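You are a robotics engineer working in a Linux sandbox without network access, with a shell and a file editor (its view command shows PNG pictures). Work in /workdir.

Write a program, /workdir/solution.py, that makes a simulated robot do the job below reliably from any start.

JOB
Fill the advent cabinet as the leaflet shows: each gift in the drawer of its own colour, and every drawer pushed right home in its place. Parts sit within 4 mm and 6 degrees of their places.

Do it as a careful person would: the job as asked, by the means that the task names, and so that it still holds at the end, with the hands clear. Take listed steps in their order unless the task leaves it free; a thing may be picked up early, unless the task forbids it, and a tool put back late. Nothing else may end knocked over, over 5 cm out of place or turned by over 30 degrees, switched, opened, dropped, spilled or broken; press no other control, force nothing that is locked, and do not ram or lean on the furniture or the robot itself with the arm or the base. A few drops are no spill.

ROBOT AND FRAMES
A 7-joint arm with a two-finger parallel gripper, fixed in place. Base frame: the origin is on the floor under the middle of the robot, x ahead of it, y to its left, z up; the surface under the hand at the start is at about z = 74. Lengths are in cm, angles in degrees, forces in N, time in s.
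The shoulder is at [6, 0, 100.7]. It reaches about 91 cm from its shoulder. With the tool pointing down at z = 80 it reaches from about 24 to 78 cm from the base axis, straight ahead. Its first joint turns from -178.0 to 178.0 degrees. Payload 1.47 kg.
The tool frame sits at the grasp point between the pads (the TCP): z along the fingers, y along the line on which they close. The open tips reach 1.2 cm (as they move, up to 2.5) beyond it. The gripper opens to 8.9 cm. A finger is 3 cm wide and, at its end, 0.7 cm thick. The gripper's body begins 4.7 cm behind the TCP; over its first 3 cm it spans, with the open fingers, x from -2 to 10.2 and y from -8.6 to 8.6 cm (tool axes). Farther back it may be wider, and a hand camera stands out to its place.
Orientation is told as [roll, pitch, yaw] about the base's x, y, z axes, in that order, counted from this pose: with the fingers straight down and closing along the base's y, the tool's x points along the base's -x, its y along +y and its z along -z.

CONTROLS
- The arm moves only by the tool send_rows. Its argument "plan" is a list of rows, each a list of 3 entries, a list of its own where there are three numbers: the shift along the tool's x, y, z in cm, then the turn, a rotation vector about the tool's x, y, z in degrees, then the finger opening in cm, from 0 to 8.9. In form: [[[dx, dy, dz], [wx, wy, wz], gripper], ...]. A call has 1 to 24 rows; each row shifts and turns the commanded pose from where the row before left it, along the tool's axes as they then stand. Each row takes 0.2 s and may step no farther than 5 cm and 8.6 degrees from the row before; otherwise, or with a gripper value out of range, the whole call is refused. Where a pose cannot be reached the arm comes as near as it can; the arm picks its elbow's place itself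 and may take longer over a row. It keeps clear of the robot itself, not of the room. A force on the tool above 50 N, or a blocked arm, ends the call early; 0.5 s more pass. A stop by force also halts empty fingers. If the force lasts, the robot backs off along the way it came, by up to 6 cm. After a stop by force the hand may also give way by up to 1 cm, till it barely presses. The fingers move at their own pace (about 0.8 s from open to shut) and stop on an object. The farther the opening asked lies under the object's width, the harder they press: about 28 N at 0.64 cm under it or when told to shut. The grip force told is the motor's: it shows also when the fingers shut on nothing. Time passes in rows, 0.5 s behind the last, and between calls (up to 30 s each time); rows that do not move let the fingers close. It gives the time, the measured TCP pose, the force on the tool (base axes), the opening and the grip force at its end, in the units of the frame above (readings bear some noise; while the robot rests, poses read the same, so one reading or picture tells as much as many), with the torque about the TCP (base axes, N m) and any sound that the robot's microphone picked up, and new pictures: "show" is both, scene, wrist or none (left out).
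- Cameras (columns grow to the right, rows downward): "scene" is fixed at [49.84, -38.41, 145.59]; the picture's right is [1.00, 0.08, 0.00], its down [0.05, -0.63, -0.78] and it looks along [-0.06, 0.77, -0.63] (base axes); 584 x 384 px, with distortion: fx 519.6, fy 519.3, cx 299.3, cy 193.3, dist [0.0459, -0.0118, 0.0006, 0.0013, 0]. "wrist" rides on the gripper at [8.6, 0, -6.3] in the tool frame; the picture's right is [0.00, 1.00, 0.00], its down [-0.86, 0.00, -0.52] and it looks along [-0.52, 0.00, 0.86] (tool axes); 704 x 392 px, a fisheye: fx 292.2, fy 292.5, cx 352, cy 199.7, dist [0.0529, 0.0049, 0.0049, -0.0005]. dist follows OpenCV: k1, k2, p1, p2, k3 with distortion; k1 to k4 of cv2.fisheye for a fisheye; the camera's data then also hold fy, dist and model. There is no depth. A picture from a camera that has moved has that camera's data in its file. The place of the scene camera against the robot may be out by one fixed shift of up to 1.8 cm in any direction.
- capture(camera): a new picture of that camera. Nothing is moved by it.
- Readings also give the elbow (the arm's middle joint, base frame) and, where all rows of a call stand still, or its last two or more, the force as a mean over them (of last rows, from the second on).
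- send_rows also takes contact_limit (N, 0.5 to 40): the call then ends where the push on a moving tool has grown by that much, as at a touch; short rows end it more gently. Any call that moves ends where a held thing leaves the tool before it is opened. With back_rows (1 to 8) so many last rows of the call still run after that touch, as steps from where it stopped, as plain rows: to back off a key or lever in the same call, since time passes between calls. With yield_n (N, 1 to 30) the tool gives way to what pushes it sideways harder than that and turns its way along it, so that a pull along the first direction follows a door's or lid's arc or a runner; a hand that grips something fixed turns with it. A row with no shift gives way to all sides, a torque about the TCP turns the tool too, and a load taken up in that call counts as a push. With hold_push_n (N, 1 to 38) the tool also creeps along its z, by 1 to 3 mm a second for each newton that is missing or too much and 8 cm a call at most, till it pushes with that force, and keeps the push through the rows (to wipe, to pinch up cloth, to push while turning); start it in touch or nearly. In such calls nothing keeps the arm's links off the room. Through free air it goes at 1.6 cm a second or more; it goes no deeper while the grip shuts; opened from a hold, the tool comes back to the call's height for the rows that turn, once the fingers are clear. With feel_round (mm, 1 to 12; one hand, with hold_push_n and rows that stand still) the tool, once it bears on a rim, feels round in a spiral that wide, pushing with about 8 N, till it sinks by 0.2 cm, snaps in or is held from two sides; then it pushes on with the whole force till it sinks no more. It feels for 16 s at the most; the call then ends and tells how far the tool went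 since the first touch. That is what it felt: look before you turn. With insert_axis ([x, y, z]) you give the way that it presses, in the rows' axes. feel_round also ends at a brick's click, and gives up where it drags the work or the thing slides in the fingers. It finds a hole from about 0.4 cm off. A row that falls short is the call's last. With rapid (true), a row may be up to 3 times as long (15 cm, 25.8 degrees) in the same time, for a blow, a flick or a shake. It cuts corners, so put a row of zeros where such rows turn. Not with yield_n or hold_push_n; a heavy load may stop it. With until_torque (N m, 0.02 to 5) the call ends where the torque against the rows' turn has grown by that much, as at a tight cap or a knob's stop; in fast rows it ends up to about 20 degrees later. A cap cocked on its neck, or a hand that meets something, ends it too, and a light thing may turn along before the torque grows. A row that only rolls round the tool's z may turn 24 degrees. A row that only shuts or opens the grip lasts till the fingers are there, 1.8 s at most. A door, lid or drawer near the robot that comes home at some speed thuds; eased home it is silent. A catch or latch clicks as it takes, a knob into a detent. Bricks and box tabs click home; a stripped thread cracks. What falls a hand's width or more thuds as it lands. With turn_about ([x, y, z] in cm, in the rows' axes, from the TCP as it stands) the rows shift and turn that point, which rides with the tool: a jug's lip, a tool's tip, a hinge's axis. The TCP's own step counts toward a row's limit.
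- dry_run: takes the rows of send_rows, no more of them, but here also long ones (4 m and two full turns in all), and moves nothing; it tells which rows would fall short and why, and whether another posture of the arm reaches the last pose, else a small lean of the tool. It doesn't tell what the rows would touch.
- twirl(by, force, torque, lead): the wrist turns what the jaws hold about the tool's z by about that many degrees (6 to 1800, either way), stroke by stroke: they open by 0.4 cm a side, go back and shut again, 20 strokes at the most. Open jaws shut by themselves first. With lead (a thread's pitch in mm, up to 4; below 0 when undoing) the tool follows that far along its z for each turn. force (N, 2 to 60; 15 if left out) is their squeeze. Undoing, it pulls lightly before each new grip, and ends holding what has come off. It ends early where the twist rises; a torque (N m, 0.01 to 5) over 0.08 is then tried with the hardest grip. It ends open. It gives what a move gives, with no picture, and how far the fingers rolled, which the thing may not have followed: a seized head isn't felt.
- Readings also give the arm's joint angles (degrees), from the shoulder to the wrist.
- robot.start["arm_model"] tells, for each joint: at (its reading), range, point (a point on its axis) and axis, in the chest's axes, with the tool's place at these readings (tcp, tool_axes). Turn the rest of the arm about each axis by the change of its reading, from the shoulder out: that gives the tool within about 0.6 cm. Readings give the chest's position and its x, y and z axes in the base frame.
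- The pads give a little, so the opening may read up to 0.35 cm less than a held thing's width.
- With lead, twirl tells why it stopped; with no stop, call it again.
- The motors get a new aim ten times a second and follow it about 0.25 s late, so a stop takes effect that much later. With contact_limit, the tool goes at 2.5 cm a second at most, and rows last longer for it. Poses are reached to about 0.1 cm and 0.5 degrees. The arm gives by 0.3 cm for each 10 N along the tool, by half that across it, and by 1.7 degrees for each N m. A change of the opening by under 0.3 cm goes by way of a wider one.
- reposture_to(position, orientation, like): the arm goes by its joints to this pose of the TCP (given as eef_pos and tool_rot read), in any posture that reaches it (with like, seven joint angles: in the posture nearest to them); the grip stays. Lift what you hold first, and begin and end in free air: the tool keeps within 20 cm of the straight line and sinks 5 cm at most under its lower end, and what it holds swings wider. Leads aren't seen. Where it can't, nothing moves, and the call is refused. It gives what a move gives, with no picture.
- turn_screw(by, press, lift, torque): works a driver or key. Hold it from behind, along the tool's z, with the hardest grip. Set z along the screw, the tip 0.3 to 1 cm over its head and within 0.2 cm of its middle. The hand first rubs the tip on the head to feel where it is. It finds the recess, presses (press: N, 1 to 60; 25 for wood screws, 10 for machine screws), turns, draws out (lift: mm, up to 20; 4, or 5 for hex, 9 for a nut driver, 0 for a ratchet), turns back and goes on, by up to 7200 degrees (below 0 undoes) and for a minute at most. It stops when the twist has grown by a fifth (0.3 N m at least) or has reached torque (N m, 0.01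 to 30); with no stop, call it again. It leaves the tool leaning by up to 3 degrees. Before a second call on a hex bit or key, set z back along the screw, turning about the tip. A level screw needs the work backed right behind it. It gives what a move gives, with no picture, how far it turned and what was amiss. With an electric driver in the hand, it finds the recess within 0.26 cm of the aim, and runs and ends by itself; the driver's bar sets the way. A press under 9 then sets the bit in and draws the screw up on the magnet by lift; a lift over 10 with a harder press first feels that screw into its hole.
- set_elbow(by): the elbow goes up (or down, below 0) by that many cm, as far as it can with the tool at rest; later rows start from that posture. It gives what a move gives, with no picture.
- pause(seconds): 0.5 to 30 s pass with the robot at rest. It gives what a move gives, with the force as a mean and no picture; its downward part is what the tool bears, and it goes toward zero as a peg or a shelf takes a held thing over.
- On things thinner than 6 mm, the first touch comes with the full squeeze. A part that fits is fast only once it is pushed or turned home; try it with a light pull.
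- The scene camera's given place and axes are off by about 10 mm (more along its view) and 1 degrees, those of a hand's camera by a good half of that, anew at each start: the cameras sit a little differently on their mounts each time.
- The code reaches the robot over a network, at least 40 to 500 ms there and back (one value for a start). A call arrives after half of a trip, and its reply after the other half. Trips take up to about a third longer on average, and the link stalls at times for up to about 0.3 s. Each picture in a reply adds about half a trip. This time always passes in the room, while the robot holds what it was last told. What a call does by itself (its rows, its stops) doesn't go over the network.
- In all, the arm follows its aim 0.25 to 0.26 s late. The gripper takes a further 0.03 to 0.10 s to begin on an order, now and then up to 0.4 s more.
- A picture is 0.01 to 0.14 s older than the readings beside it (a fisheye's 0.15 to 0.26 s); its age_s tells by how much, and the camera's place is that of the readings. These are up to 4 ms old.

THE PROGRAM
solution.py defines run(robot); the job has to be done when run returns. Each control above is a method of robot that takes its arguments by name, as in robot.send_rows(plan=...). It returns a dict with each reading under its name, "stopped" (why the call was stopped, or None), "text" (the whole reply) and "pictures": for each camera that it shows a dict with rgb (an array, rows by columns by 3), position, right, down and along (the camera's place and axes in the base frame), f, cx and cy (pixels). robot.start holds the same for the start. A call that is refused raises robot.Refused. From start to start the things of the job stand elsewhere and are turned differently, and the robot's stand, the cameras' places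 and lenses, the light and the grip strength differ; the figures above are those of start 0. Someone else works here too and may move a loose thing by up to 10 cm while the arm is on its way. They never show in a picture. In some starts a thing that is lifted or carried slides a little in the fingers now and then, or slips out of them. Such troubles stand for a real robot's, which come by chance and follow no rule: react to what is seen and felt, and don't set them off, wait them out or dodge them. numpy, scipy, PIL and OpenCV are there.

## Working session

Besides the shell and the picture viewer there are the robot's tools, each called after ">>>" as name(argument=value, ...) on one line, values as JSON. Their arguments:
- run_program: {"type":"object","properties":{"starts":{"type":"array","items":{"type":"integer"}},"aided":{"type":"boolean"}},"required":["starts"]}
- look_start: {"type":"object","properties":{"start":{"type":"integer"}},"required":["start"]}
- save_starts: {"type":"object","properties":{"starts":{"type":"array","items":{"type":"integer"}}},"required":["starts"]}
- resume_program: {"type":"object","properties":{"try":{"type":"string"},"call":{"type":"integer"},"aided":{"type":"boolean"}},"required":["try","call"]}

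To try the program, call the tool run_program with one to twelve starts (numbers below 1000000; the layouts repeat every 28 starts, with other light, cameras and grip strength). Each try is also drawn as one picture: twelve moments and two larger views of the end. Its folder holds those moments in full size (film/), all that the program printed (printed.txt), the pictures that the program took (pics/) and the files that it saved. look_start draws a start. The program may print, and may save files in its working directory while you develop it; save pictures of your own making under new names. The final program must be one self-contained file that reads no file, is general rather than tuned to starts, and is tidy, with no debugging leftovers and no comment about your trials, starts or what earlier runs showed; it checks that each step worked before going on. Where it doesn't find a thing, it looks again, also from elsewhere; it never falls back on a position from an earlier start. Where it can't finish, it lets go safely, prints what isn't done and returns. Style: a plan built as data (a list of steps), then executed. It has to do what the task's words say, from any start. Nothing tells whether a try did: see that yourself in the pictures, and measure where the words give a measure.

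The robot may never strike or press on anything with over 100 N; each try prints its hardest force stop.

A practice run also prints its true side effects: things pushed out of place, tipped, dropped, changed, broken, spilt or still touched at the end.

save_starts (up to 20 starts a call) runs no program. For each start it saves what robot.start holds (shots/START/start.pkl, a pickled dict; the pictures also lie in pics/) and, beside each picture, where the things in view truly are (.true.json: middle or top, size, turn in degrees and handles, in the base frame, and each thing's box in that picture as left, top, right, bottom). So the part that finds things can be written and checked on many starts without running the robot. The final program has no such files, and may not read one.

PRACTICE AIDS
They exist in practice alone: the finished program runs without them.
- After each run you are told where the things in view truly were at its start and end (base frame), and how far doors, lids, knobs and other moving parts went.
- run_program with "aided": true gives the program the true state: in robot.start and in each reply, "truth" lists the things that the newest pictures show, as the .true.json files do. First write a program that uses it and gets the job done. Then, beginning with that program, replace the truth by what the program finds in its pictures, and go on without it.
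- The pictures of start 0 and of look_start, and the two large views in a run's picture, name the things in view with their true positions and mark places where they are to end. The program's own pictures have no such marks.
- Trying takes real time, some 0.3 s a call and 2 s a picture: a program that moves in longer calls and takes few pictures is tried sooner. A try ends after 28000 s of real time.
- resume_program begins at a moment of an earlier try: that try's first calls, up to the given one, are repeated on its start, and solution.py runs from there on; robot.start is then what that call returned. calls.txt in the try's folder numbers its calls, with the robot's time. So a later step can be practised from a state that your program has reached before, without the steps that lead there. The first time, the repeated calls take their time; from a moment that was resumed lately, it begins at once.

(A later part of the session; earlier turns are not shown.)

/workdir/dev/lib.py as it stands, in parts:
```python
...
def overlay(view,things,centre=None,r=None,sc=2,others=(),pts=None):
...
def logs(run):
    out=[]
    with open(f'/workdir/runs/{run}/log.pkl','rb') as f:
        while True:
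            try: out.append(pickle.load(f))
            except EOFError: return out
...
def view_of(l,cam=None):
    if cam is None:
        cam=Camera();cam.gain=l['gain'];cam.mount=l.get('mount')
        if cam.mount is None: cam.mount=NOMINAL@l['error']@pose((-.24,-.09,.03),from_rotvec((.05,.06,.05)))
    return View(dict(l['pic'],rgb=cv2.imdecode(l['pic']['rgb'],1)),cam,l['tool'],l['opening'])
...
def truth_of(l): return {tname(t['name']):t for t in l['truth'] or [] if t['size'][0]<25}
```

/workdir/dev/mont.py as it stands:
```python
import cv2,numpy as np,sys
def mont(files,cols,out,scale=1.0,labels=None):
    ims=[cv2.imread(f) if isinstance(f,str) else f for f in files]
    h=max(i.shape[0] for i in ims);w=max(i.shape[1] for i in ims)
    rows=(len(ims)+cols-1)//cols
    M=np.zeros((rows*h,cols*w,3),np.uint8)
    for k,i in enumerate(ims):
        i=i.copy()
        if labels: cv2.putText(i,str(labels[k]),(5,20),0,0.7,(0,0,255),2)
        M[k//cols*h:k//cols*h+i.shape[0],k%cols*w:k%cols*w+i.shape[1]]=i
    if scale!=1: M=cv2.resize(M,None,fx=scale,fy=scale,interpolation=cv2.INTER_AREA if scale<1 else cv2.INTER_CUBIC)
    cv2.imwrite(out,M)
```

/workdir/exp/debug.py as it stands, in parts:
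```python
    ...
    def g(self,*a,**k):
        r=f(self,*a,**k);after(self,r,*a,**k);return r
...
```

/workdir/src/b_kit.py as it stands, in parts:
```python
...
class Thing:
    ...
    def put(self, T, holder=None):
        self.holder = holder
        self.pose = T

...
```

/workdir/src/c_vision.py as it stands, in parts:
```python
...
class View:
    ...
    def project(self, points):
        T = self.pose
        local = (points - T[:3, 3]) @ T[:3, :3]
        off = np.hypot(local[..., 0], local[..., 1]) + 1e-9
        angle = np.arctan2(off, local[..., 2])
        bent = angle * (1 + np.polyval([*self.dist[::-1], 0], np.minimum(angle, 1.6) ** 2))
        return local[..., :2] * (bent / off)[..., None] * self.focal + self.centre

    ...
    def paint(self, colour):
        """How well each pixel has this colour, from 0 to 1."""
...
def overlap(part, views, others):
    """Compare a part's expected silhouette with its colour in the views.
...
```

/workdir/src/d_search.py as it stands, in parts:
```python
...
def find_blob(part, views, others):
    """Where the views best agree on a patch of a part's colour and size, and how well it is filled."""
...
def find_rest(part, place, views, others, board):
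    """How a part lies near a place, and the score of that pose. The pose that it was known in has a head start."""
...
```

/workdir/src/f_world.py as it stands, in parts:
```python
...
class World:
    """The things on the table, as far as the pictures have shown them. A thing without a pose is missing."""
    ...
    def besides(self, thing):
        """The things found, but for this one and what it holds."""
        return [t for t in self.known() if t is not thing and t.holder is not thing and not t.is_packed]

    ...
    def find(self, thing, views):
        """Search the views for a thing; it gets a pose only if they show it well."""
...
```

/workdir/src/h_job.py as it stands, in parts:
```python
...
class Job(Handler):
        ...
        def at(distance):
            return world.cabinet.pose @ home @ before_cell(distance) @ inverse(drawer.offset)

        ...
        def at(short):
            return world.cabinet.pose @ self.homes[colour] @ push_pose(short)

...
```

View /tmp/v.png

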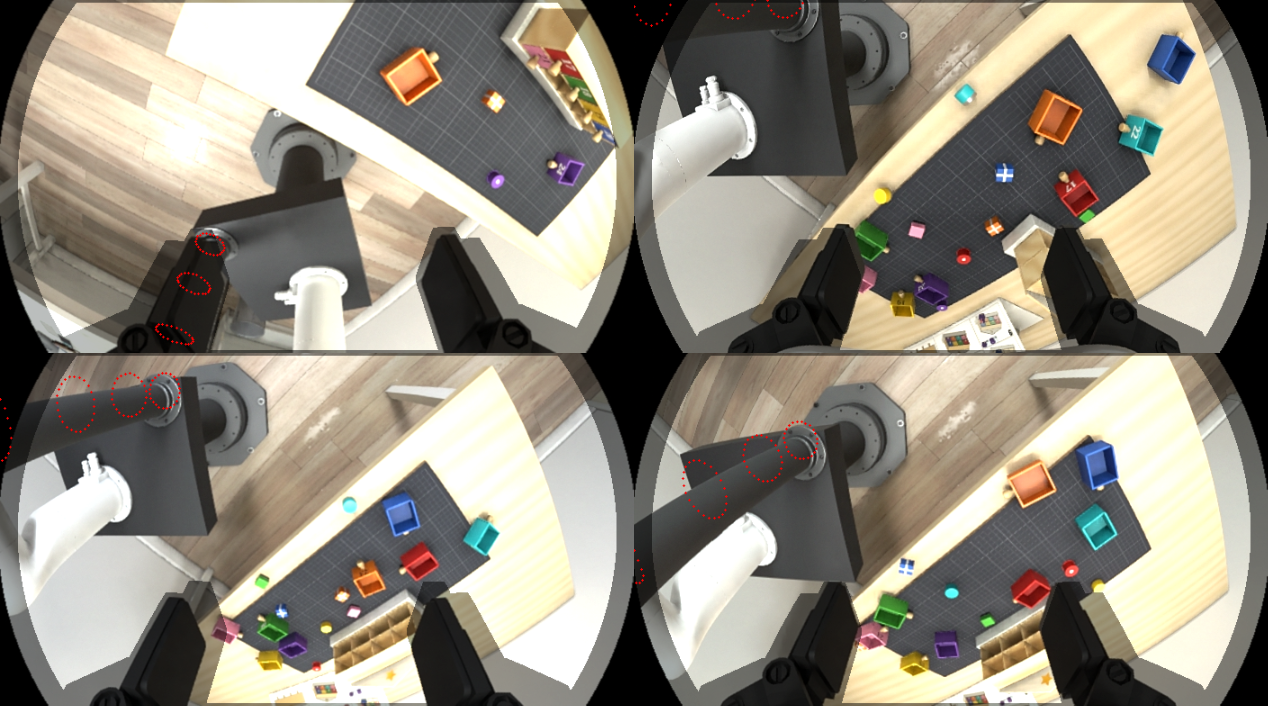

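```bash
cd /workdir/dev && cat >> lib.py <<'E'
def world_of(l):
    w=World(None);w.camera=view_of(l).camera;N={t.name:t for t in w.things}
    for n,(T,h) in l['state'].items(): N[n].put(T)
    for n,(T,h) in l['state'].items():
        if h and h!='arm' and T is not None: N[n].put(T,N[h])
    w.N=N;return w
E
cat > t16.py <<'E'
from lib import *
run,name,idx=sys.argv[1],sys.argv[2],eval(sys.argv[3]);r=int(sys.argv[4]) if len(sys.argv)>4 else 26
L=logs(run);ims=[]
for ks in idx:
    ks=ks if isinstance(ks,(list,range)) else [ks]
    w=world_of(L[ks[0]]);V=[view_of(L[k]) for k in ks];g=w.N[name];t=next((truth_of(L[k]).get(name) for k in ks if name in truth_of(L[k])),None)
    if t is None: continue
    o=w.besides(g);pl,fill=find_blob(g,V,o);c=np.array(t['centre']);sc,T=find_rest(g,c,V[:4],o,w.board)
    print(ks,'blob',pl-c[:2],'%.2f'%fill,'at truth: %.2f'%sc,T[:3,3]-c,round(g.at(T).tilt),t['tilt'],np.array(overlap(g.at(T),V[:4],o)),'find',w.find(g,V))
    a=overlay(V[0],[g.at(T)],c,r,80//r);u=V[0].project(c);p=cv2.warpAffine(V[0].paint(g.paint)*255,np.array([[1.,0,-int(u[0]-r)],[0,1,-int(u[1]-r)]]),(2*r,2*r))
    ims.append(np.vstack([overlay(V[0],[],c,r,80//r),a,cv2.resize(np.dstack([p]*3).astype(np.uint8),a.shape[:2])]))
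cv2.imwrite('/tmp/v.png',np.hstack(ims))
E
OMP_NUM_THREADS=1 python t16.py 017_start10 'teal gift' '[55,56,58,59,60,61,64,69,range(56,62)]' 16 2>&1 | head -20
```

```text
[55] blob [-1.7 -0.2] 0.08 at truth: 0.06 [-1.86 -0.34  0.26] 90 180 [0.05 0.22 0.   1.  ] find False
[56] blob [ -89.2 -104.7] 0.00 at truth: 0.08 [ 0.  0. -0.] 180 180 [0.   0.44 0.   1.  ] find False
[58] blob [-0.7 -1.7] 0.13 at truth: 0.12 [-1.4  -2.31  0.26] 90 180 [ 0.19 -0.42  0.    1.  ] find False
[59] blob [-2.2 -0.2] 0.26 at truth: 0.31 [-3.21 -0.41  0.26] 90 180 [ 0.39 -0.29  0.    1.  ] find False
[60] blob [-1.7  0.3] 0.16 at truth: 0.11 [-2.84  0.96  0.26] 90 180 [ 0.18 -0.28  0.    1.  ] find False
[61] blob [ -89.2 -104.7] 0.00 at truth: 0.04 [ 0.  0. -0.] 180 180 [0.   0.43 0.   1.  ] find False
[64] blob [-0.7 -1.7] 0.17 at truth: 0.14 [-1.56 -2.42  0.26] 90 180 [ 0.23 -0.42  0.    1.  ] find False
[69] blob [-2.2  0.3] 0.29 at truth: 0.31 [-3.53  0.33  0.26] 90 180 [ 0.39 -0.26  0.    1.  ] find False
range(56, 62) blob [-1.7 -0.2] 0.06 at truth: 0.04 [-1.99 -0.41  0.26] 90 180 [0.06 0.1  0.01 4.  ] find False
```

View /tmp/v.png

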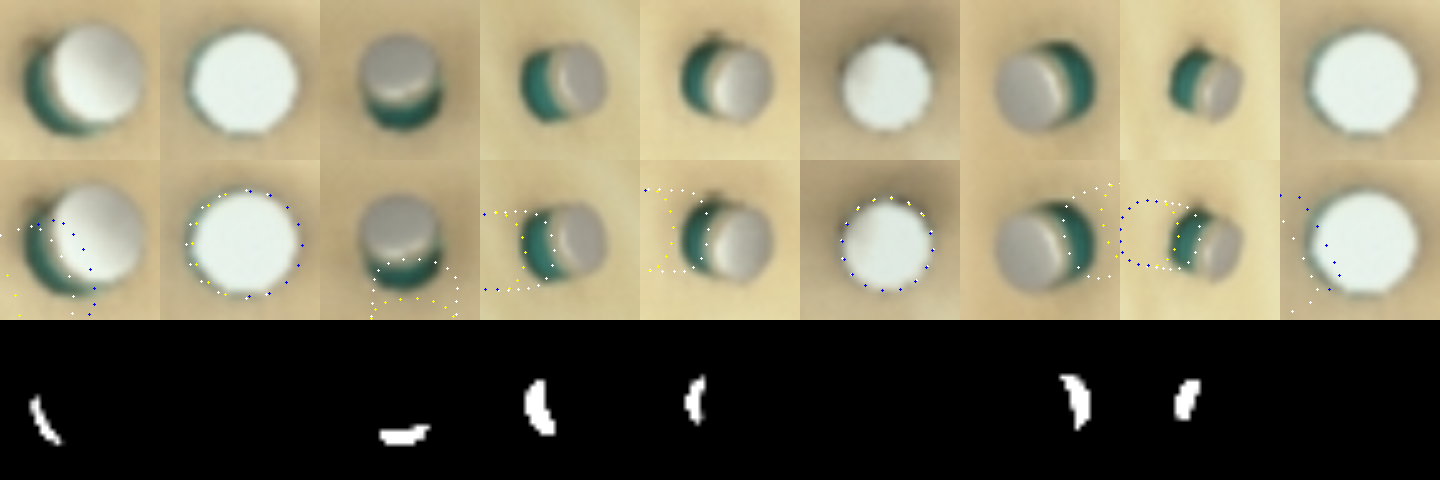

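```bash
cd /workdir && wc -l src/*.py && cat src/a_geometry.py src/b_kit.py src/b2_hand.py
```

```text
   172 src/a_geometry.py
    31 src/b2_hand.py
   161 src/b_kit.py
   311 src/c_vision.py
   209 src/d_search.py
   176 src/e_arm.py
   115 src/f_world.py
   309 src/g_planner.py
   576 src/h_job.py
  2060 total
"""Fill the advent cabinet: each gift into the drawer of its colour, each drawer home in its cell.

Lengths are in cm and angles in degrees. Poses are 4 x 4 matrices in the base frame.
"""
import itertools
from collections import Counter, namedtuple
from functools import lru_cache

import cv2
import numpy as np
from scipy.spatial import ConvexHull
from scipy.spatial.transform import Rotation

# ---------------------------------------------------------------- poses

X, Y, Z = np.eye(3)
inverse = np.linalg.inv


def unit(v):
    return v / (np.linalg.norm(v, axis=-1, keepdims=True) + 1e-12)


def turn(axis, angle):
    """The rotation matrix about a unit axis."""
    x, y, z = axis
    k = np.array([[0, -z, y], [z, 0, -x], [-y, x, 0]])
    a = np.radians(angle)
    return np.eye(3) + np.sin(a) * k + (1 - np.cos(a)) * k @ k


def rotvec(R):
    return Rotation.from_matrix(R).as_rotvec(degrees=True)


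def from_rotvec(w):
    return turn(unit(np.asarray(w, float)), np.linalg.norm(w))


def align(a, b):
    """The least rotation that takes the unit vector a to b."""
    axis = np.cross(a, b)
    return turn(unit(axis if axis.any() else np.cross(a, (1, 2, 0))), angle_between(a, b))


def angle_between(a, b):
    return np.degrees(np.arccos(np.clip(a @ b, -1, 1)))


def heading(v):
    return np.degrees(np.arctan2(v[1], v[0]))


def wrap(angle):
    return (angle + 180) % 360 - 180


def pose(t=(0, 0, 0), R=np.eye(3)):
    T = np.eye(4)
    T[:3, :3], T[:3, 3] = R, t
    return T


def apply(T, points):
    return np.asarray(points, float) @ T[:3, :3].T + T[:3, 3]


def shifted(T, by):
    return pose(T[:3, 3] + by, T[:3, :3])


def apart(A, B):
    """The distance and the angle between two poses."""
    return np.linalg.norm(A[:3, 3] - B[:3, 3]), np.linalg.norm(rotvec(A[:3, :3].T @ B[:3, :3]))


# ---------------------------------------------------------------- shapes

PAINT = "paint"


class Solid:
    """A convex body. Its finish is PAINT where it has the colour of the part that it belongs to."""

    def __init__(self, corners, finish=None):
        self.corners, self.finish, self.painted = np.array(corners, float), finish, finish == PAINT
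        planes = ConvexHull(self.corners).equations
        self.planes = planes[np.unique(planes.round(4) + 0.0, axis=0, return_index=True)[1]]

    def distance(self, points):
        """At most the distance of points from the body; below zero inside."""
        return (points @ self.planes[:, :3].T + self.planes[:, 3]).max(-1)

    def entry(self, origin, points):
        """The fraction of the way from origin to each point at which the ray enters; inf if never."""
        slope = (points - origin) @ self.planes[:, :3].T + 1e-12
        at = -(self.planes[:, :3] @ origin + self.planes[:, 3]) / slope
        enter = np.where(slope < 0, at, -np.inf).max(1)
        leave = np.where(slope > 0, at, np.inf).min(1)
        return np.where((enter < leave) & (leave > 0), enter, np.inf)

    def edges(self, spacing):
        """Points along the edges, as rows of: place, direction, the normals of the two faces."""
        on = np.abs(self.corners @ self.planes[:, :3].T + self.planes[:, 3]) < 1e-4
        rows = []
        for i, j in itertools.combinations(range(len(self.planes)), 2):
            ends = self.corners[on[:, i] & on[:, j]]
            if len(ends) == 2:
                along = ends[1] - ends[0]
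                n = max(1, round(np.linalg.norm(along) / spacing))
                rows += [[ends[0] + along * (k + 0.5) / n, unit(along), self.planes[i, :3], self.planes[j, :3]]
                         for k in range(n)]
        return np.array(rows)


def box(x, y, z, finish=None):
    return Solid(list(itertools.product(x, y, z)), finish)


def cylinder(diameter, span, finish=None, axis=Z, centre=(0, 0, 0)):
    ring = [turn(Z, a) @ X * diameter * 0.505 for a in np.arange(0, 360, 22.5)]
    return Solid([align(Z, axis) @ (p + Z * h) + centre for p in ring for h in span], finish)


class Shape:
    """Solids joined into one body, with points on those edges that can show in a picture.

    Edges within the solid called recess border on hollows, which look darker than their frame.
    """

    def __init__(self, solids, spacing, recess=None):
        self.solids = solids
        self.painted = any(s.painted for s in solids)
        self.corners = np.vstack([s.corners for s in solids])
        self.painted_corners = np.array([c for s in solids if s.painted for c in s.corners])
        self.planes = np.vstack([s.planes for s in solids])
        self.firsts = np.cumsum([0] + [len(s.planes) for s in solids[:-1]])
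        self.hull = Solid(self.corners)
        self.outline = np.vstack([self.corners, self.hull.edges(2.0)[:, 0]])
        self.low, self.high = self.corners.min(0), self.corners.max(0)
        self.radius = np.linalg.norm(self.corners, axis=1).max()
        edges, painted = [], []
        for solid in solids:
            e = solid.edges(spacing)
            buried = np.zeros(len(e), bool)
            for side in (e[:, 2] - e[:, 3], e[:, 3] - e[:, 2]):
                buried |= self.distance(e[:, 0] + 0.02 * unit(side)) < 0
            edges.append(e[~buried])
            painted += [solid.painted] * (~buried).sum()
        self.edges, self.edge_painted = np.vstack(edges), np.array(painted)
        self.points = np.vstack([self.corners, self.edges[:, 0]])
        self.edge_recessed = recess.distance(self.edges[:, 0]) < 0 if recess else np.zeros(len(painted), bool)

    def distance(self, points):
        heights = points @ self.planes[:, :3].T + self.planes[:, 3]
        return np.maximum.reduceat(heights, self.firsts, axis=1).min(1)

    def entries(self, origin, points):
        return np.array([s.entry(origin, points) for s in self.solids])


def is_near(first, second, margin):
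    """Whether two things cut into each other or leave less than about this gap."""
    if np.linalg.norm(first.place - second.place) < first.shape.radius + second.shape.radius + margin:
        for a, b in ((first, second), (second, first)):
            points = apply(inverse(a.pose) @ b.pose, b.shape.points)
            points = points[((points > a.shape.low - margin) & (points < a.shape.high + margin)).all(1)]
            if len(points) and a.shape.distance(points).min() < margin:
                return True
    return False


# ---------------------------------------------------------------- the kit and its surroundings

TABLE_Z = 74.0
BOARD_SIZE = (62.0, 30.0, 0.9)
BOARD_Z = TABLE_Z + BOARD_SIZE[2]

# A drawer's origin is the middle of its box; its knob points along -y.
DRAWER_SIZE = np.array([4.8, 5.6, 3.6])
DRAWER_WALL, DRAWER_FLOOR = 0.3, 0.4
KNOB_LENGTH, KNOB_DIAMETER, KNOB_Z = 1.8, 1.3, -0.7

# The cabinet's origin is under the middle of its front; y points into the cells.
CELL_PITCH = (5.34, 4.25)
PANEL, OUTER_PANEL = 0.3, 0.4
PLINTH = (23.4, 7.9, 3.0)
PLINTH_LIP = 0.15
LOW_FLOOR = 3.55
BODY_HALF_WIDTH = 2 * CELL_PITCH[0] - PANEL / 2 + OUTER_PANEL
BODY_TOP, BODY_DEPTH = 11.9, 6.1
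HOME_DEPTH = 0.15
GABLE_THICKNESS, EAVES, GABLE_TOP = 0.4, 12.65, 17.1


def both(half):
    return -half, half


def drawer_shape():
    w, d, h = DRAWER_SIZE / 2
    t = DRAWER_WALL
    wall = [(w - t, -d), (w, -d), (w, d - 0.4), (w - 0.11, d), (w - t, d)]
    sides = [Solid([(side * x, y, z) for x, y in wall for z in both(h)], PAINT) for side in (-1, 1)]
    return Shape(sides + [box(both(w), (-d, t - d), both(h), PAINT),
                          box(both(w - 0.11), (d - t, d), (-h, h - 0.25), PAINT),
                          box(both(w - t), both(d), (-h, DRAWER_FLOOR - h), PAINT),
                          cylinder(0.8, (d, d + 0.6), "wood", -Y, Z * KNOB_Z),
                          cylinder(KNOB_DIAMETER, (d + 0.6, d + KNOB_LENGTH), "wood", -Y, Z * KNOB_Z)], 0.61)


def cabinet_shape():
    w, deep, high = BODY_HALF_WIDTH, (0, BODY_DEPTH), (PLINTH[2], BODY_TOP)
    shelf = LOW_FLOOR + CELL_PITCH[1]
    uprights = [(-w, OUTER_PANEL - w), (w - OUTER_PANEL, w)] + [np.add(both(PANEL / 2), i * CELL_PITCH[0])
                                                                for i in (-1, 0, 1)]
    shelves = [(PLINTH[2] - 0.01, LOW_FLOOR), (shelf - PANEL, shelf), (BODY_TOP - PANEL, BODY_TOP)]
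    gable = [(-w, BODY_TOP), (w, BODY_TOP), (-w, EAVES), (w, EAVES), (0, GABLE_TOP)]
    solids = [box(both(PLINTH[0] / 2), (-PLINTH_LIP, PLINTH[1] - PLINTH_LIP), (0, PLINTH[2])),
              box(both(w), (BODY_DEPTH - OUTER_PANEL, BODY_DEPTH), high),
              Solid([(x, y, z) for x, z in gable for y in (BODY_DEPTH - GABLE_THICKNESS, BODY_DEPTH)])]
    solids += [box(x, deep, high) for x in uprights] + [box(both(w), deep, z) for z in shelves]
    return Shape(solids, 1.03, box(both(w - 0.2), (-0.05, 1), (LOW_FLOOR - 0.1, BODY_TOP - 0.15)))


DRAWER = drawer_shape()
CABINET = cabinet_shape()
TABLE = Shape([box(both(200), both(200), (-10, 0))], 400)
BOARD = Shape([box(both(BOARD_SIZE[0] / 2), both(BOARD_SIZE[1] / 2), (0, BOARD_SIZE[2]))], 2.0)
LEAFLET = Shape([Solid([(x, y + t, z) for x in both(21) for y, z in ((0, 0.3), (14.8, 25.9)) for t in (0, 0.3)])], 2.0)
REEL = Shape([cylinder(2.6, (0.7, 0.9), PAINT), cylinder(2.2, both(0.7), PAINT), cylinder(2.6, (-0.9, -0.7), PAINT)], 0.4)
POT = Shape([cylinder(2.5, (-0.4, 1.0), PAINT), cylinder(2.4, (-1.0, -0.4), "white")], 0.4)
CUBE = Shape([box(both(1.2), both(1.2), (-0.3, 0.9), PAINT), box(both(1.15), both(1.15), (-0.9, -0.3), "black")], 0.35)
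PARCEL = Shape([box(both(1.25), both(1.1), both(0.9), PAINT), box(both(1.26), both(0.22), both(0.91), "white"),
                box(both(0.22), both(1.11), both(0.91), "white")], 0.35)

# The leaflet's steps in their order: colour, gift, column from the left, row from the bottom.
LEAFLET_STEPS = [("red", REEL, 0, 1), ("green", CUBE, 1, 1), ("yellow", POT, 2, 1), ("blue", PARCEL, 3, 1),
                 ("pink", CUBE, 0, 0), ("teal", POT, 1, 0), ("orange", PARCEL, 2, 0), ("purple", REEL, 3, 0)]

# Each colour's region of (hue, saturation in per cent), after white balance.
PAINTS = {"red": [(-9, 105), (12, 105), (12.5, 55), (14, 36), (5, 38), (-2, 56)],
          "orange": [(12, 105), (29, 105), (29, 55), (25, 42), (14, 40), (12.5, 55)],
          "yellow": [(38, 105), (72, 105), (72, 45), (48, 45), (42, 55), (38, 68)],
          "green": [(76, 105), (138, 105), (138, 24), (76, 28)],
          "teal": [(144, 105), (197, 105), (197, 24), (144, 24)],
          "blue": [(203, 105), (246, 105), (246, 22), (203, 22)],
          "purple": [(250, 105), (315, 105), (315, 17), (250, 17)],
          "pink": [(-35, 80), (-6, 80), (-2, 56), (5, 38), (7, 15), (-35, 15)],
          "wood": [(28, 80), (38, 68), (42, 55), (48, 45), (48, 18), (22, 18), (29, 55)]}
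# Overexposure pales colours and shifts their hues.
GLARING_PAINTS = {**PAINTS,
                  "orange": [(12, 105), (37, 105), (36, 50), (33, 36), (14, 36)],
                  "yellow": [(39, 105), (74, 105), (74, 33), (62, 34), (52, 41), (44, 50), (39, 62)],
                  "purple": [(250, 105), (312, 105), (308, 14), (250, 14)],
                  "pink": [(-48, 80), (-6, 80), (-2, 56), (5, 38), (7, 10), (-52, 8)],
                  "wood": [(36, 50), (44, 50), (52, 41), (62, 34), (70, 14), (30, 14)]}

# The ways a part can lie: which of its axes is up, and the turn after which it looks the same again.
RESTS = {DRAWER: [(Z, 180), (X, 180), (-Y, 180)],
         REEL: [(Z, 1), (Y, 180)],
         POT: [(Z, 1), (Y, 360), (-Z, 1)],
         CUBE: [(Z, 90), (Y, 360), (-Z, 90)],
         PARCEL: [(Z, 180), (Y, 180), (X, 180)]}


class Thing:
    """A shape at a pose. While it has a holder (a drawer, the cabinet or the hand), it moves along with that."""

    def __init__(self, name, shape, colour=None, T=None):
        self.name, self.shape, self.colour = name, shape, colour
        self.paint = "glossy pink" if (colour, shape) == ("pink", CUBE) else colour
        self.holder, self.offset, self.lost_at = None, T, None

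    @property
    def pose(self):
        if self.holder is None:
            return self.offset
        return None if self.holder.pose is None else self.holder.pose @ self.offset

    @pose.setter
    def pose(self, T):
        self.offset = T if self.holder is None else inverse(self.holder.pose) @ T

    @property
    def place(self):
        return self.pose[:3, 3]

    @property
    def tilt(self):
        return angle_between(self.pose[:3, 2], Z)

    @property
    def bottom(self):
        return apply(self.pose, self.shape.corners)[:, 2].min()

    @property
    def is_packed(self):
        return getattr(self.holder, "shape", None) is DRAWER

    def at(self, T, holder=None):
        """A copy at another pose."""
        copy = Thing(self.name, self.shape, self.colour)
        copy.put(T, holder)
        return copy

    def put(self, T, holder=None):
        self.holder = holder
        self.pose = T

    def lose(self):
        """Mark the thing as missing."""
        if self.pose is not None:
            self.lost_at = self.place
        self.put(None)


def standing(shape, place, R, floor):
    """The pose in which a shape, turned by R, stands on a floor."""
    return pose((*place[:2], floor - (shape.corners @ R[2]).min()), R)


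def seat(gift, x=0.0, y=0.0, yaw=0.0):
    """The pose of a gift that stands in a drawer, in the drawer's frame."""
    return standing(gift.shape, (x, y), turn(Z, yaw), DRAWER_FLOOR - DRAWER_SIZE[2] / 2)


def cell(column, row):
    """The pose of a drawer that is home, in the cabinet's frame."""
    return pose(((column - 1.5) * CELL_PITCH[0], DRAWER_SIZE[1] / 2 + HOME_DEPTH,
                 LOW_FLOOR + row * CELL_PITCH[1] + DRAWER_SIZE[2] / 2))


# ---------------------------------------------------------------- the hand's shape

WIDE_OPEN = 8.9
FINGER_HALF_WIDTH, TIP_LENGTH = 1.5, 0.75
CAMERA_PLACE = np.array([8.6, 0, -6.3])
CAMERA_AXIS = np.array([-0.517, 0, 0.856])


def tip_reach(opening):
    """How far the fingertips stand beyond the TCP: they swing on 5.5 cm links."""
    return np.sqrt(5.5 ** 2 - (opening / 2 - 0.9) ** 2) - 3.0


def finger_solids(opening):
    tip, pad, w = tip_reach(opening), opening / 2, FINGER_HALF_WIDTH
    end = [(0, 0), (0.7, 0), (0.7, TIP_LENGTH), (0, TIP_LENGTH)]
    blade = [(0, TIP_LENGTH), (1.5, TIP_LENGTH), (1.5, 4.2), (0, 4.2)]
    knuckle = [(0, 4.2), (1.6, 3.9), (3.4, 5.4), (3.4, 7.5), (0, 7.5)]
    return [Solid([(x, side * (pad + y), tip - z) for x in both(w) for y, z in outline])
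            for side in (-1, 1) for outline in (end, blade, knuckle)]


@lru_cache(None)
def hand_shape(opening):
    """The fingers, the gripper's body with its connector, the camera on its strut, and the wrist."""
    strut = [(x, y, z) for y in both(2.0) for x, z in ((6.8, -4.6), (10.3, -4.6), (10.3, -9), (6, -17), (3, -17))]
    body = [box(both(2.2), both(6), (-7.8, -4.7)), box(both(3.9), both(6.2), (-17, -7.7)),
            box((-6.8, -3.8), both(2.5), (-15.5, -9.5)), Solid(strut), box(both(5), both(5.5), (-30, -16.9))]
    return Shape(finger_solids(opening) + body, 1.1)
```

```bash
cd /workdir && cat src/c_vision.py
```

```text
# ---------------------------------------------------------------- pictures

def ramp(value, start, width):
    return np.clip((value - start) / width + 0.5, 0, 1)


def lookup(layer, pixels):
    """A picture layer's values at an array of pixel places; zero outside."""
    flat = pixels.reshape(-1, 2).astype(np.float32)
    rows = -(-len(flat) // 1000)
    grid = np.resize(flat, (rows, min(len(flat), 1000), 2))
    values = cv2.remap(layer, grid, None, cv2.INTER_LINEAR).reshape(-1, *layer.shape[2:])
    return values[:len(flat)].reshape(pixels.shape[:-1] + layer.shape[2:])


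@lru_cache(None)
def paint_table(colour):
    """A colour's soft regions, without and with glare, over half degrees of hue and half per cents of saturation."""
    layers = np.zeros((2, 202, 722), np.float32)
    for layer, regions in zip(layers, (PAINTS, GLARING_PAINTS)):
        cv2.fillPoly(layer, [(2 * np.add(regions[colour], (wrapped, 0))).astype(np.int32) for wrapped in (0, 360)], 1)
    return cv2.blur(np.dstack(layers), (7, 15))


class Camera:
    """What is learnt about the hand camera: how it really sits on its mount, and its colour cast."""

    def __init__(self):
        self.mount = self.gain = None

    def balance(self, rgb):
        """Take the dark board in the middle of a picture for neutral grey."""
        middle = rgb[40:270, 100:-100].reshape(-1, 3).astype(float)
        value = middle.max(1)
        dark = middle[(value > 25) & (value < 100) & (middle.min(1) > 0.72 * value)]
        self.gain = dark.mean() / dark.mean(0) if len(dark) > 500 else np.ones(3)


class View:
    """A picture of the hand's fisheye camera, with the hand's pose and opening."""

    def __init__(self, picture, camera, tool, opening):
        self.camera, self.tool, self.opening = camera, tool, opening
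        self.focal = np.array([picture["f"], picture["fy"]])
        self.centre = np.array([picture["cx"], picture["cy"]])
        self.dist = np.array(picture["dist"])
        if camera.mount is None:
            axes = np.array([picture["right"], picture["down"], picture["along"]]).T
            camera.mount = inverse(tool) @ pose(picture["position"], Rotation.from_matrix(axes).as_matrix())
        if camera.gain is None:
            camera.balance(picture["rgb"])
        self.rgb = (picture["rgb"] * camera.gain / 255).astype(np.float32)
        self.hsv = cv2.cvtColor(cv2.GaussianBlur(self.rgb, (0, 0), 0.7), cv2.COLOR_RGB2HSV)
        self.glare = ramp(cv2.GaussianBlur(picture["rgb"], (0, 0), 0.7).max(2).astype(np.float32), 243, 14)
        self.paints = {}
        self.mask_fingers()

    @property
    def pose(self):
        return self.tool @ self.camera.mount

    @property
    def eye(self):
        return self.pose[:3, 3]

    def project(self, points):
        T = self.pose
        local = (points - T[:3, 3]) @ T[:3, :3]
        off = np.hypot(local[..., 0], local[..., 1]) + 1e-9
        angle = np.arctan2(off, local[..., 2])
        bent = angle * (1 + np.polyval([*self.dist[::-1], 0], np.minimum(angle, 1.6) ** 2))
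        return local[..., :2] * (bent / off)[..., None] * self.focal + self.centre

    def cover(self, mask, points):
        """Clear the convex outline of the points out of a mask."""
        cv2.fillConvexPoly(mask, cv2.convexHull(self.project(points).round().astype(np.int32)), 0)

    def mask_fingers(self):
        """Work out the lens's circle without the fingers."""
        mask = np.zeros(self.rgb.shape[:2], np.float32)
        cv2.circle(mask, tuple(self.centre.astype(int).tolist()), int(self.focal[0] * 1.15), 1, -1)
        for solid in finger_solids(self.opening):
            self.cover(mask, apply(self.tool, np.vstack([solid.corners, solid.edges(1.0)[:, 0]])))
        self.clear = cv2.erode(mask, np.ones((7, 7)), borderValue=0)

    def clear_of(self, things):
        mask = self.clear.copy()
        for thing in things:
            self.cover(mask, apply(thing.pose, thing.shape.outline))
        return cv2.erode(mask, np.ones((5, 5)))

    def paint(self, colour):
        """How well each pixel has this colour, from 0 to 1."""
        if colour not in self.paints:
            hue, saturation, value = cv2.split(self.hsv)
            if colour == "black":
                match = ramp(-value, -0.13, 0.1)
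            elif colour == "dark":
                match = ramp(-saturation, -0.3, 0.15) * ramp(-value, -0.38, 0.15)
            elif colour == "white":
                match = ramp(-saturation, -0.2, 0.2) * ramp(value, 0.36, 0.15)
            elif colour == "glossy pink":
                # A flat top of this pale paint may shine white between its pink edges.
                near = cv2.dilate(cv2.erode(self.paint("pink"), np.ones((3, 3))), np.ones((51, 51)))
                shine = ramp(value, 0.85, 0.06) * ramp(-saturation, np.where(abs(wrap(hue + 20)) < 40, -0.2, -0.07), 0.04)
                match = np.maximum(self.paint("pink"), near * shine).astype(np.float32)
            elif colour == "print":
                lines = ramp(cv2.morphologyEx(value, cv2.MORPH_BLACKHAT, np.ones((7, 7))), 0.12, 0.08)
                match = (5 * cv2.blur(lines, (25, 25))).clip(0, 1) * ramp(cv2.blur(self.paint("white"), (35, 35)), 0.3, 0.3)
            else:
                plain, glaring = cv2.split(cv2.remap(paint_table(colour), 2 * hue, 200 * saturation, cv2.INTER_LINEAR))
                match = (plain + (glaring - plain) * self.glare) * ramp(saturation * value, 0.05, 0.04)
            self.paints[colour] = match
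        return self.paints[colour]


# ---------------------------------------------------------------- fitting shapes to edges

OUTLINE, TRIM, CREASES = "outline", "trim", "creases"


def hidden(origin, points, things):
    """Which points are behind one of the things."""
    behind = np.zeros(len(points), bool)
    if len(points):
        middle = points.mean(0)
        spread = np.linalg.norm(points - middle, axis=1).max()
        for other in things:
            reach = np.clip((other.place - origin) @ unit(middle - origin), 0, np.linalg.norm(middle - origin))
            if np.linalg.norm(origin + unit(middle - origin) * reach - other.place) < other.shape.radius + spread:
                back = inverse(other.pose)
                behind |= other.shape.entries(apply(back, origin), apply(back, points)).min(0) < 0.995
    return behind


def visible_edges(thing, view, others, kind):
    """The edge points that a view should show: place, direction, a one pixel step outward, and if recessed.

    The kind is OUTLINE for the outline of what is painted, TRIM for that of the rest, or CREASES for the edges
    within what is painted. Of an unpainted thing all edges count, but of a recess only its outline.
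    """
    shape, eye = thing.shape, view.eye
    origin = apply(inverse(thing.pose), eye)
    point, along, first, second = shape.edges.transpose(1, 0, 2)
    ray = point - origin
    facing = ((ray * first).sum(1) < 0).astype(int) + ((ray * second).sum(1) < 0)
    across = unit(np.cross(ray, along))
    across *= np.sign((across * (first + second)).sum(1) + 1e-9)[:, None]
    keep = (facing > 0) & (np.abs((unit(ray) * along).sum(1)) < 0.97) & ~(shape.edge_recessed & (facing == 2))
    if shape.painted:
        keep &= (shape.edge_painted == (kind != TRIM)) & ((facing == 1) | ((first * second).sum(1) < 0.5))
    keep = np.flatnonzero(keep)
    keep = keep[shape.entries(origin, (point + 0.02 * (first + second))[keep]).min(0) > 0.997]
    if shape.painted:
        alike = [s.painted == (kind != TRIM) for s in shape.solids]
        outer = (facing[keep] == 1) & np.isinf(shape.entries(origin, (point + 0.04 * across)[keep])[alike].min(0))
        keep = keep[outer != (kind == CREASES)]
    point = apply(thing.pose, point)
    if len(keep):
        keep = keep[lookup(view.clear, view.project(point[keep])) > 0.9]
        keep = keep[~hidden(eye, point[keep], others)]
    step = across * np.linalg.norm(ray, axis=1, keepdims=True) / view.focal[0]
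    R = thing.pose[:3, :3]
    return point[keep], along[keep] @ R.T, step[keep] @ R.T, shape.edge_recessed[keep]


def find_edges(thing, view, others, reach, kind=OUTLINE):
    """Search across the expected edges. Gives the points, their steps, the offsets found and their weights."""
    point, along, step, recessed = visible_edges(thing, view, others, kind)
    if not len(point):
        return point, step, np.zeros(0), np.zeros(0)
    pixel = view.project(point)
    across = view.project(point + step) - pixel
    beside = 1.5 * unit(view.project(point + 0.05 * along) - pixel)
    offsets = np.arange(-reach - 2.5, reach + 2.6, 0.5)
    lines = pixel[:, None] + across[:, None] * offsets[:, None]
    lines = np.array([lines + k * beside[:, None] for k in (-1, 0, 1)])
    rgb = lookup(view.rgb, lines).mean(0)
    slope = np.linalg.norm(rgb[:, 2:] - rgb[:, :-2], axis=2)
    before, here, after = slope[:, 3:-5], slope[:, 4:-4], slope[:, 5:-3]
    grey = rgb.mean(2)
    weight = (here >= before) * (here > after) * np.clip(here / (grey[:, 5:-5] + 0.15) / 0.08 - 0.15, 0, 1)
    weight[recessed] *= (grey[:, 4:-6] > grey[:, 6:-4])[recessed]
    if thing.colour and kind == OUTLINE and not thing.is_packed:
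        strength = lookup(view.paint(thing.paint), lines).mean(0) * np.ptp(rgb, axis=2)
        inside, outside = strength[:, :-10], strength[:, 10:]
        weight = weight * np.clip((inside - outside) / (inside + outside + 0.02), 0, 1) ** 2
    offsets = offsets[5:-5]
    rows = np.arange(len(point))
    best = (weight * here ** 0.3 * np.exp(-(offsets / reach) ** 2)).argmax(1)
    a, b, c = before[rows, best], here[rows, best], after[rows, best]
    found = offsets[best] + np.clip(0.25 * (c - a) / (2 * b - a - c + 1e-9), -0.5, 0.5)
    return point, step, found, weight[rows, best]


ANY_WAY = np.eye(6)
FLAT = ANY_WAY[:, [0, 1, 5]]


def moved(T, twist):
    """The pose shifted by twist[:3] and turned about its origin by twist[3:] (radians)."""
    return pose(T[:3, 3] + twist[:3], from_rotvec(np.degrees(twist[3:])) @ T[:3, :3])


def fit(things, views, others, reaches, freedoms=None, camera=None):
    """Move things till their edges lie on those in the views; with a camera, correct its mount too.

    A thing's freedom is a matrix whose columns are the twists that it may make.
    """
    freedoms = freedoms or [ANY_WAY] * len(things)
    starts = np.cumsum([0] + [f.shape[1] for f in freedoms])
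    size = starts[-1] + (6 if camera else 0)
    damping = [np.diag(f.T @ np.diag([1, 1, 1, 10, 10, 10]) @ f) for f in freedoms]
    damping = np.diag(np.concatenate(damping + ([[3, 3, 3, 1e4, 1e4, 1e4]] if camera else [])))
    for reach in reaches:
        blocks, offsets, weights = [], [], []
        for (i, thing), view in itertools.product(enumerate(things), views):
            rest = [t for t in (*things, *others) if t.name != thing.name]
            point, step, found, weight = find_edges(thing, view, rest, reach)
            pull = step / (step ** 2).sum(1, keepdims=True)
            block = np.zeros((len(point), size))
            block[:, starts[i]:starts[i + 1]] = np.hstack([pull, np.cross(point - thing.place, pull)]) @ freedoms[i]
            if camera:
                R, eye = view.pose[:3, :3], view.eye
                block[:, -6:] = -np.hstack([pull @ R, np.cross(point - eye, pull) @ R])
            blocks.append(block)
            offsets.append(found)
            weights.append(weight)
        A, b, weight = np.vstack(blocks), np.concatenate(offsets), np.concatenate(weights)
        change = np.zeros(size)
        for scale in np.maximum(0.7, reach * np.array([1, 0.5, 0.25, 0.25])):
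            w = weight / (1 + ((A @ change - b) / scale) ** 2)
            change = np.linalg.solve(A.T @ (A * w[:, None]) + damping, A.T @ (w * b))
        for i, thing in enumerate(things):
            thing.pose = moved(thing.pose, freedoms[i] @ change[starts[i]:starts[i + 1]])
        if camera:
            camera.mount = camera.mount @ moved(np.eye(4), change[-6:])


def edges_shown(thing, views, others, kind, tolerance=1.2):
    """For each of a thing's expected edge points, how well the views show it in its place."""
    rest = [t for t in others if t.name != thing.name]
    found, weight = np.hstack([find_edges(thing, view, rest, 2.5, kind)[2:] for view in views])
    return np.sqrt(weight) * np.exp(-0.5 * (found / tolerance) ** 2)


def edge_support(thing, views, others, kind=OUTLINE, tolerance=1.2):
    """The share of a thing's expected edges that the views show in their place."""
    shown = edges_shown(thing, views, others, kind, tolerance)
    return shown.sum() / (len(shown) + 5)


# ---------------------------------------------------------------- comparing silhouettes with colours

DISC = np.array([(x, y, 0) for x in np.linspace(-1, 1, 23) for y in np.linspace(-1, 1, 23) if x * x + y * y <= 1])

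Overlap = namedtuple("Overlap", "cover trim stray seen")


def silhouette(part, view, others, size=1.15):
    """Points on a disc over a part, as a view sees it: which meet the part, which its paint, and which count."""
    shape, back = part.shape, inverse(part.pose)
    others = [t for t in others if t.name != part.name]
    points = part.place + size * shape.radius * DISC @ align(Z, unit(part.place - view.eye)).T
    entries = shape.entries(apply(back, view.eye), apply(back, points))
    hit = np.isfinite(entries.min(0))
    painted = hit & np.array([s.painted for s in shape.solids])[entries.argmin(0)]
    rays = points - view.eye
    free = lookup(view.clear, view.project(points)) > 0.9
    free &= ~hidden(view.eye, view.eye + rays * np.where(hit, entries.min(0), 1)[:, None], others)
    free &= painted | ~hidden(view.eye, view.eye + 1.5 * rays, [t for t in others if t.colour == part.colour])
    return points, hit, painted, free


def overlap(part, views, others):
    """Compare a part's expected silhouette with its colour in the views.

    Gives the overlap over the union; how much of its knob, base or ribbon has the colour of that, less a half,
    and how much the part's own instead; and the number of views' worth seen.
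    """
    common = union = trim = stray = trim_area = seen = 0
    for view in views:
        points, hit, painted, free = silhouette(part, view, others)
        pixels = view.project(points)
        paint = lookup(view.paint(part.paint), pixels)
        weight = (30 / np.linalg.norm(part.place - view.eye)) ** 2
        common += weight * (paint * painted)[free].sum()
        union += weight * np.maximum(paint * (painted | ~hit | (part.shape is not PARCEL)), painted)[free].sum()
        seen += (painted & free).sum() / max(1, painted.sum())
        trimmed = free & hit & ~painted
        if trimmed.any():
            trim += weight * (lookup(view.paint(part.shape.solids[-1].finish), pixels[trimmed]) - 0.5).sum()
            stray += weight * paint[trimmed].sum()
            trim_area += weight * trimmed.sum()
    return Overlap(common / (union + 1), trim / (trim_area + 10), stray / (trim_area + 10), seen)


def centre_on_colour(part, views, others):
    """Shift a part over the table till its silhouette has the same middle as the patch of its colour."""
    for _ in range(3):
        shift, total = np.zeros(3), 0.1
        for view in views:
            points, _, painted, free = silhouette(part, view, others, 1.3)
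            shown, expected = lookup(view.paint(part.paint), view.project(points)) * free, painted & free
            if shown.sum() > 5 and expected.sum() > 5:
                step, ray = shown @ points / shown.sum() - points[expected].mean(0), unit(part.place - view.eye)
                weight = expected.sum() * ray[2] ** 2 / np.linalg.norm(part.place - view.eye) ** 2
                shift, total = shift + 100 * weight * (step - ray * step[2] / ray[2]), total + 100 * weight
        part.pose = shifted(part.pose, shift / total)
```

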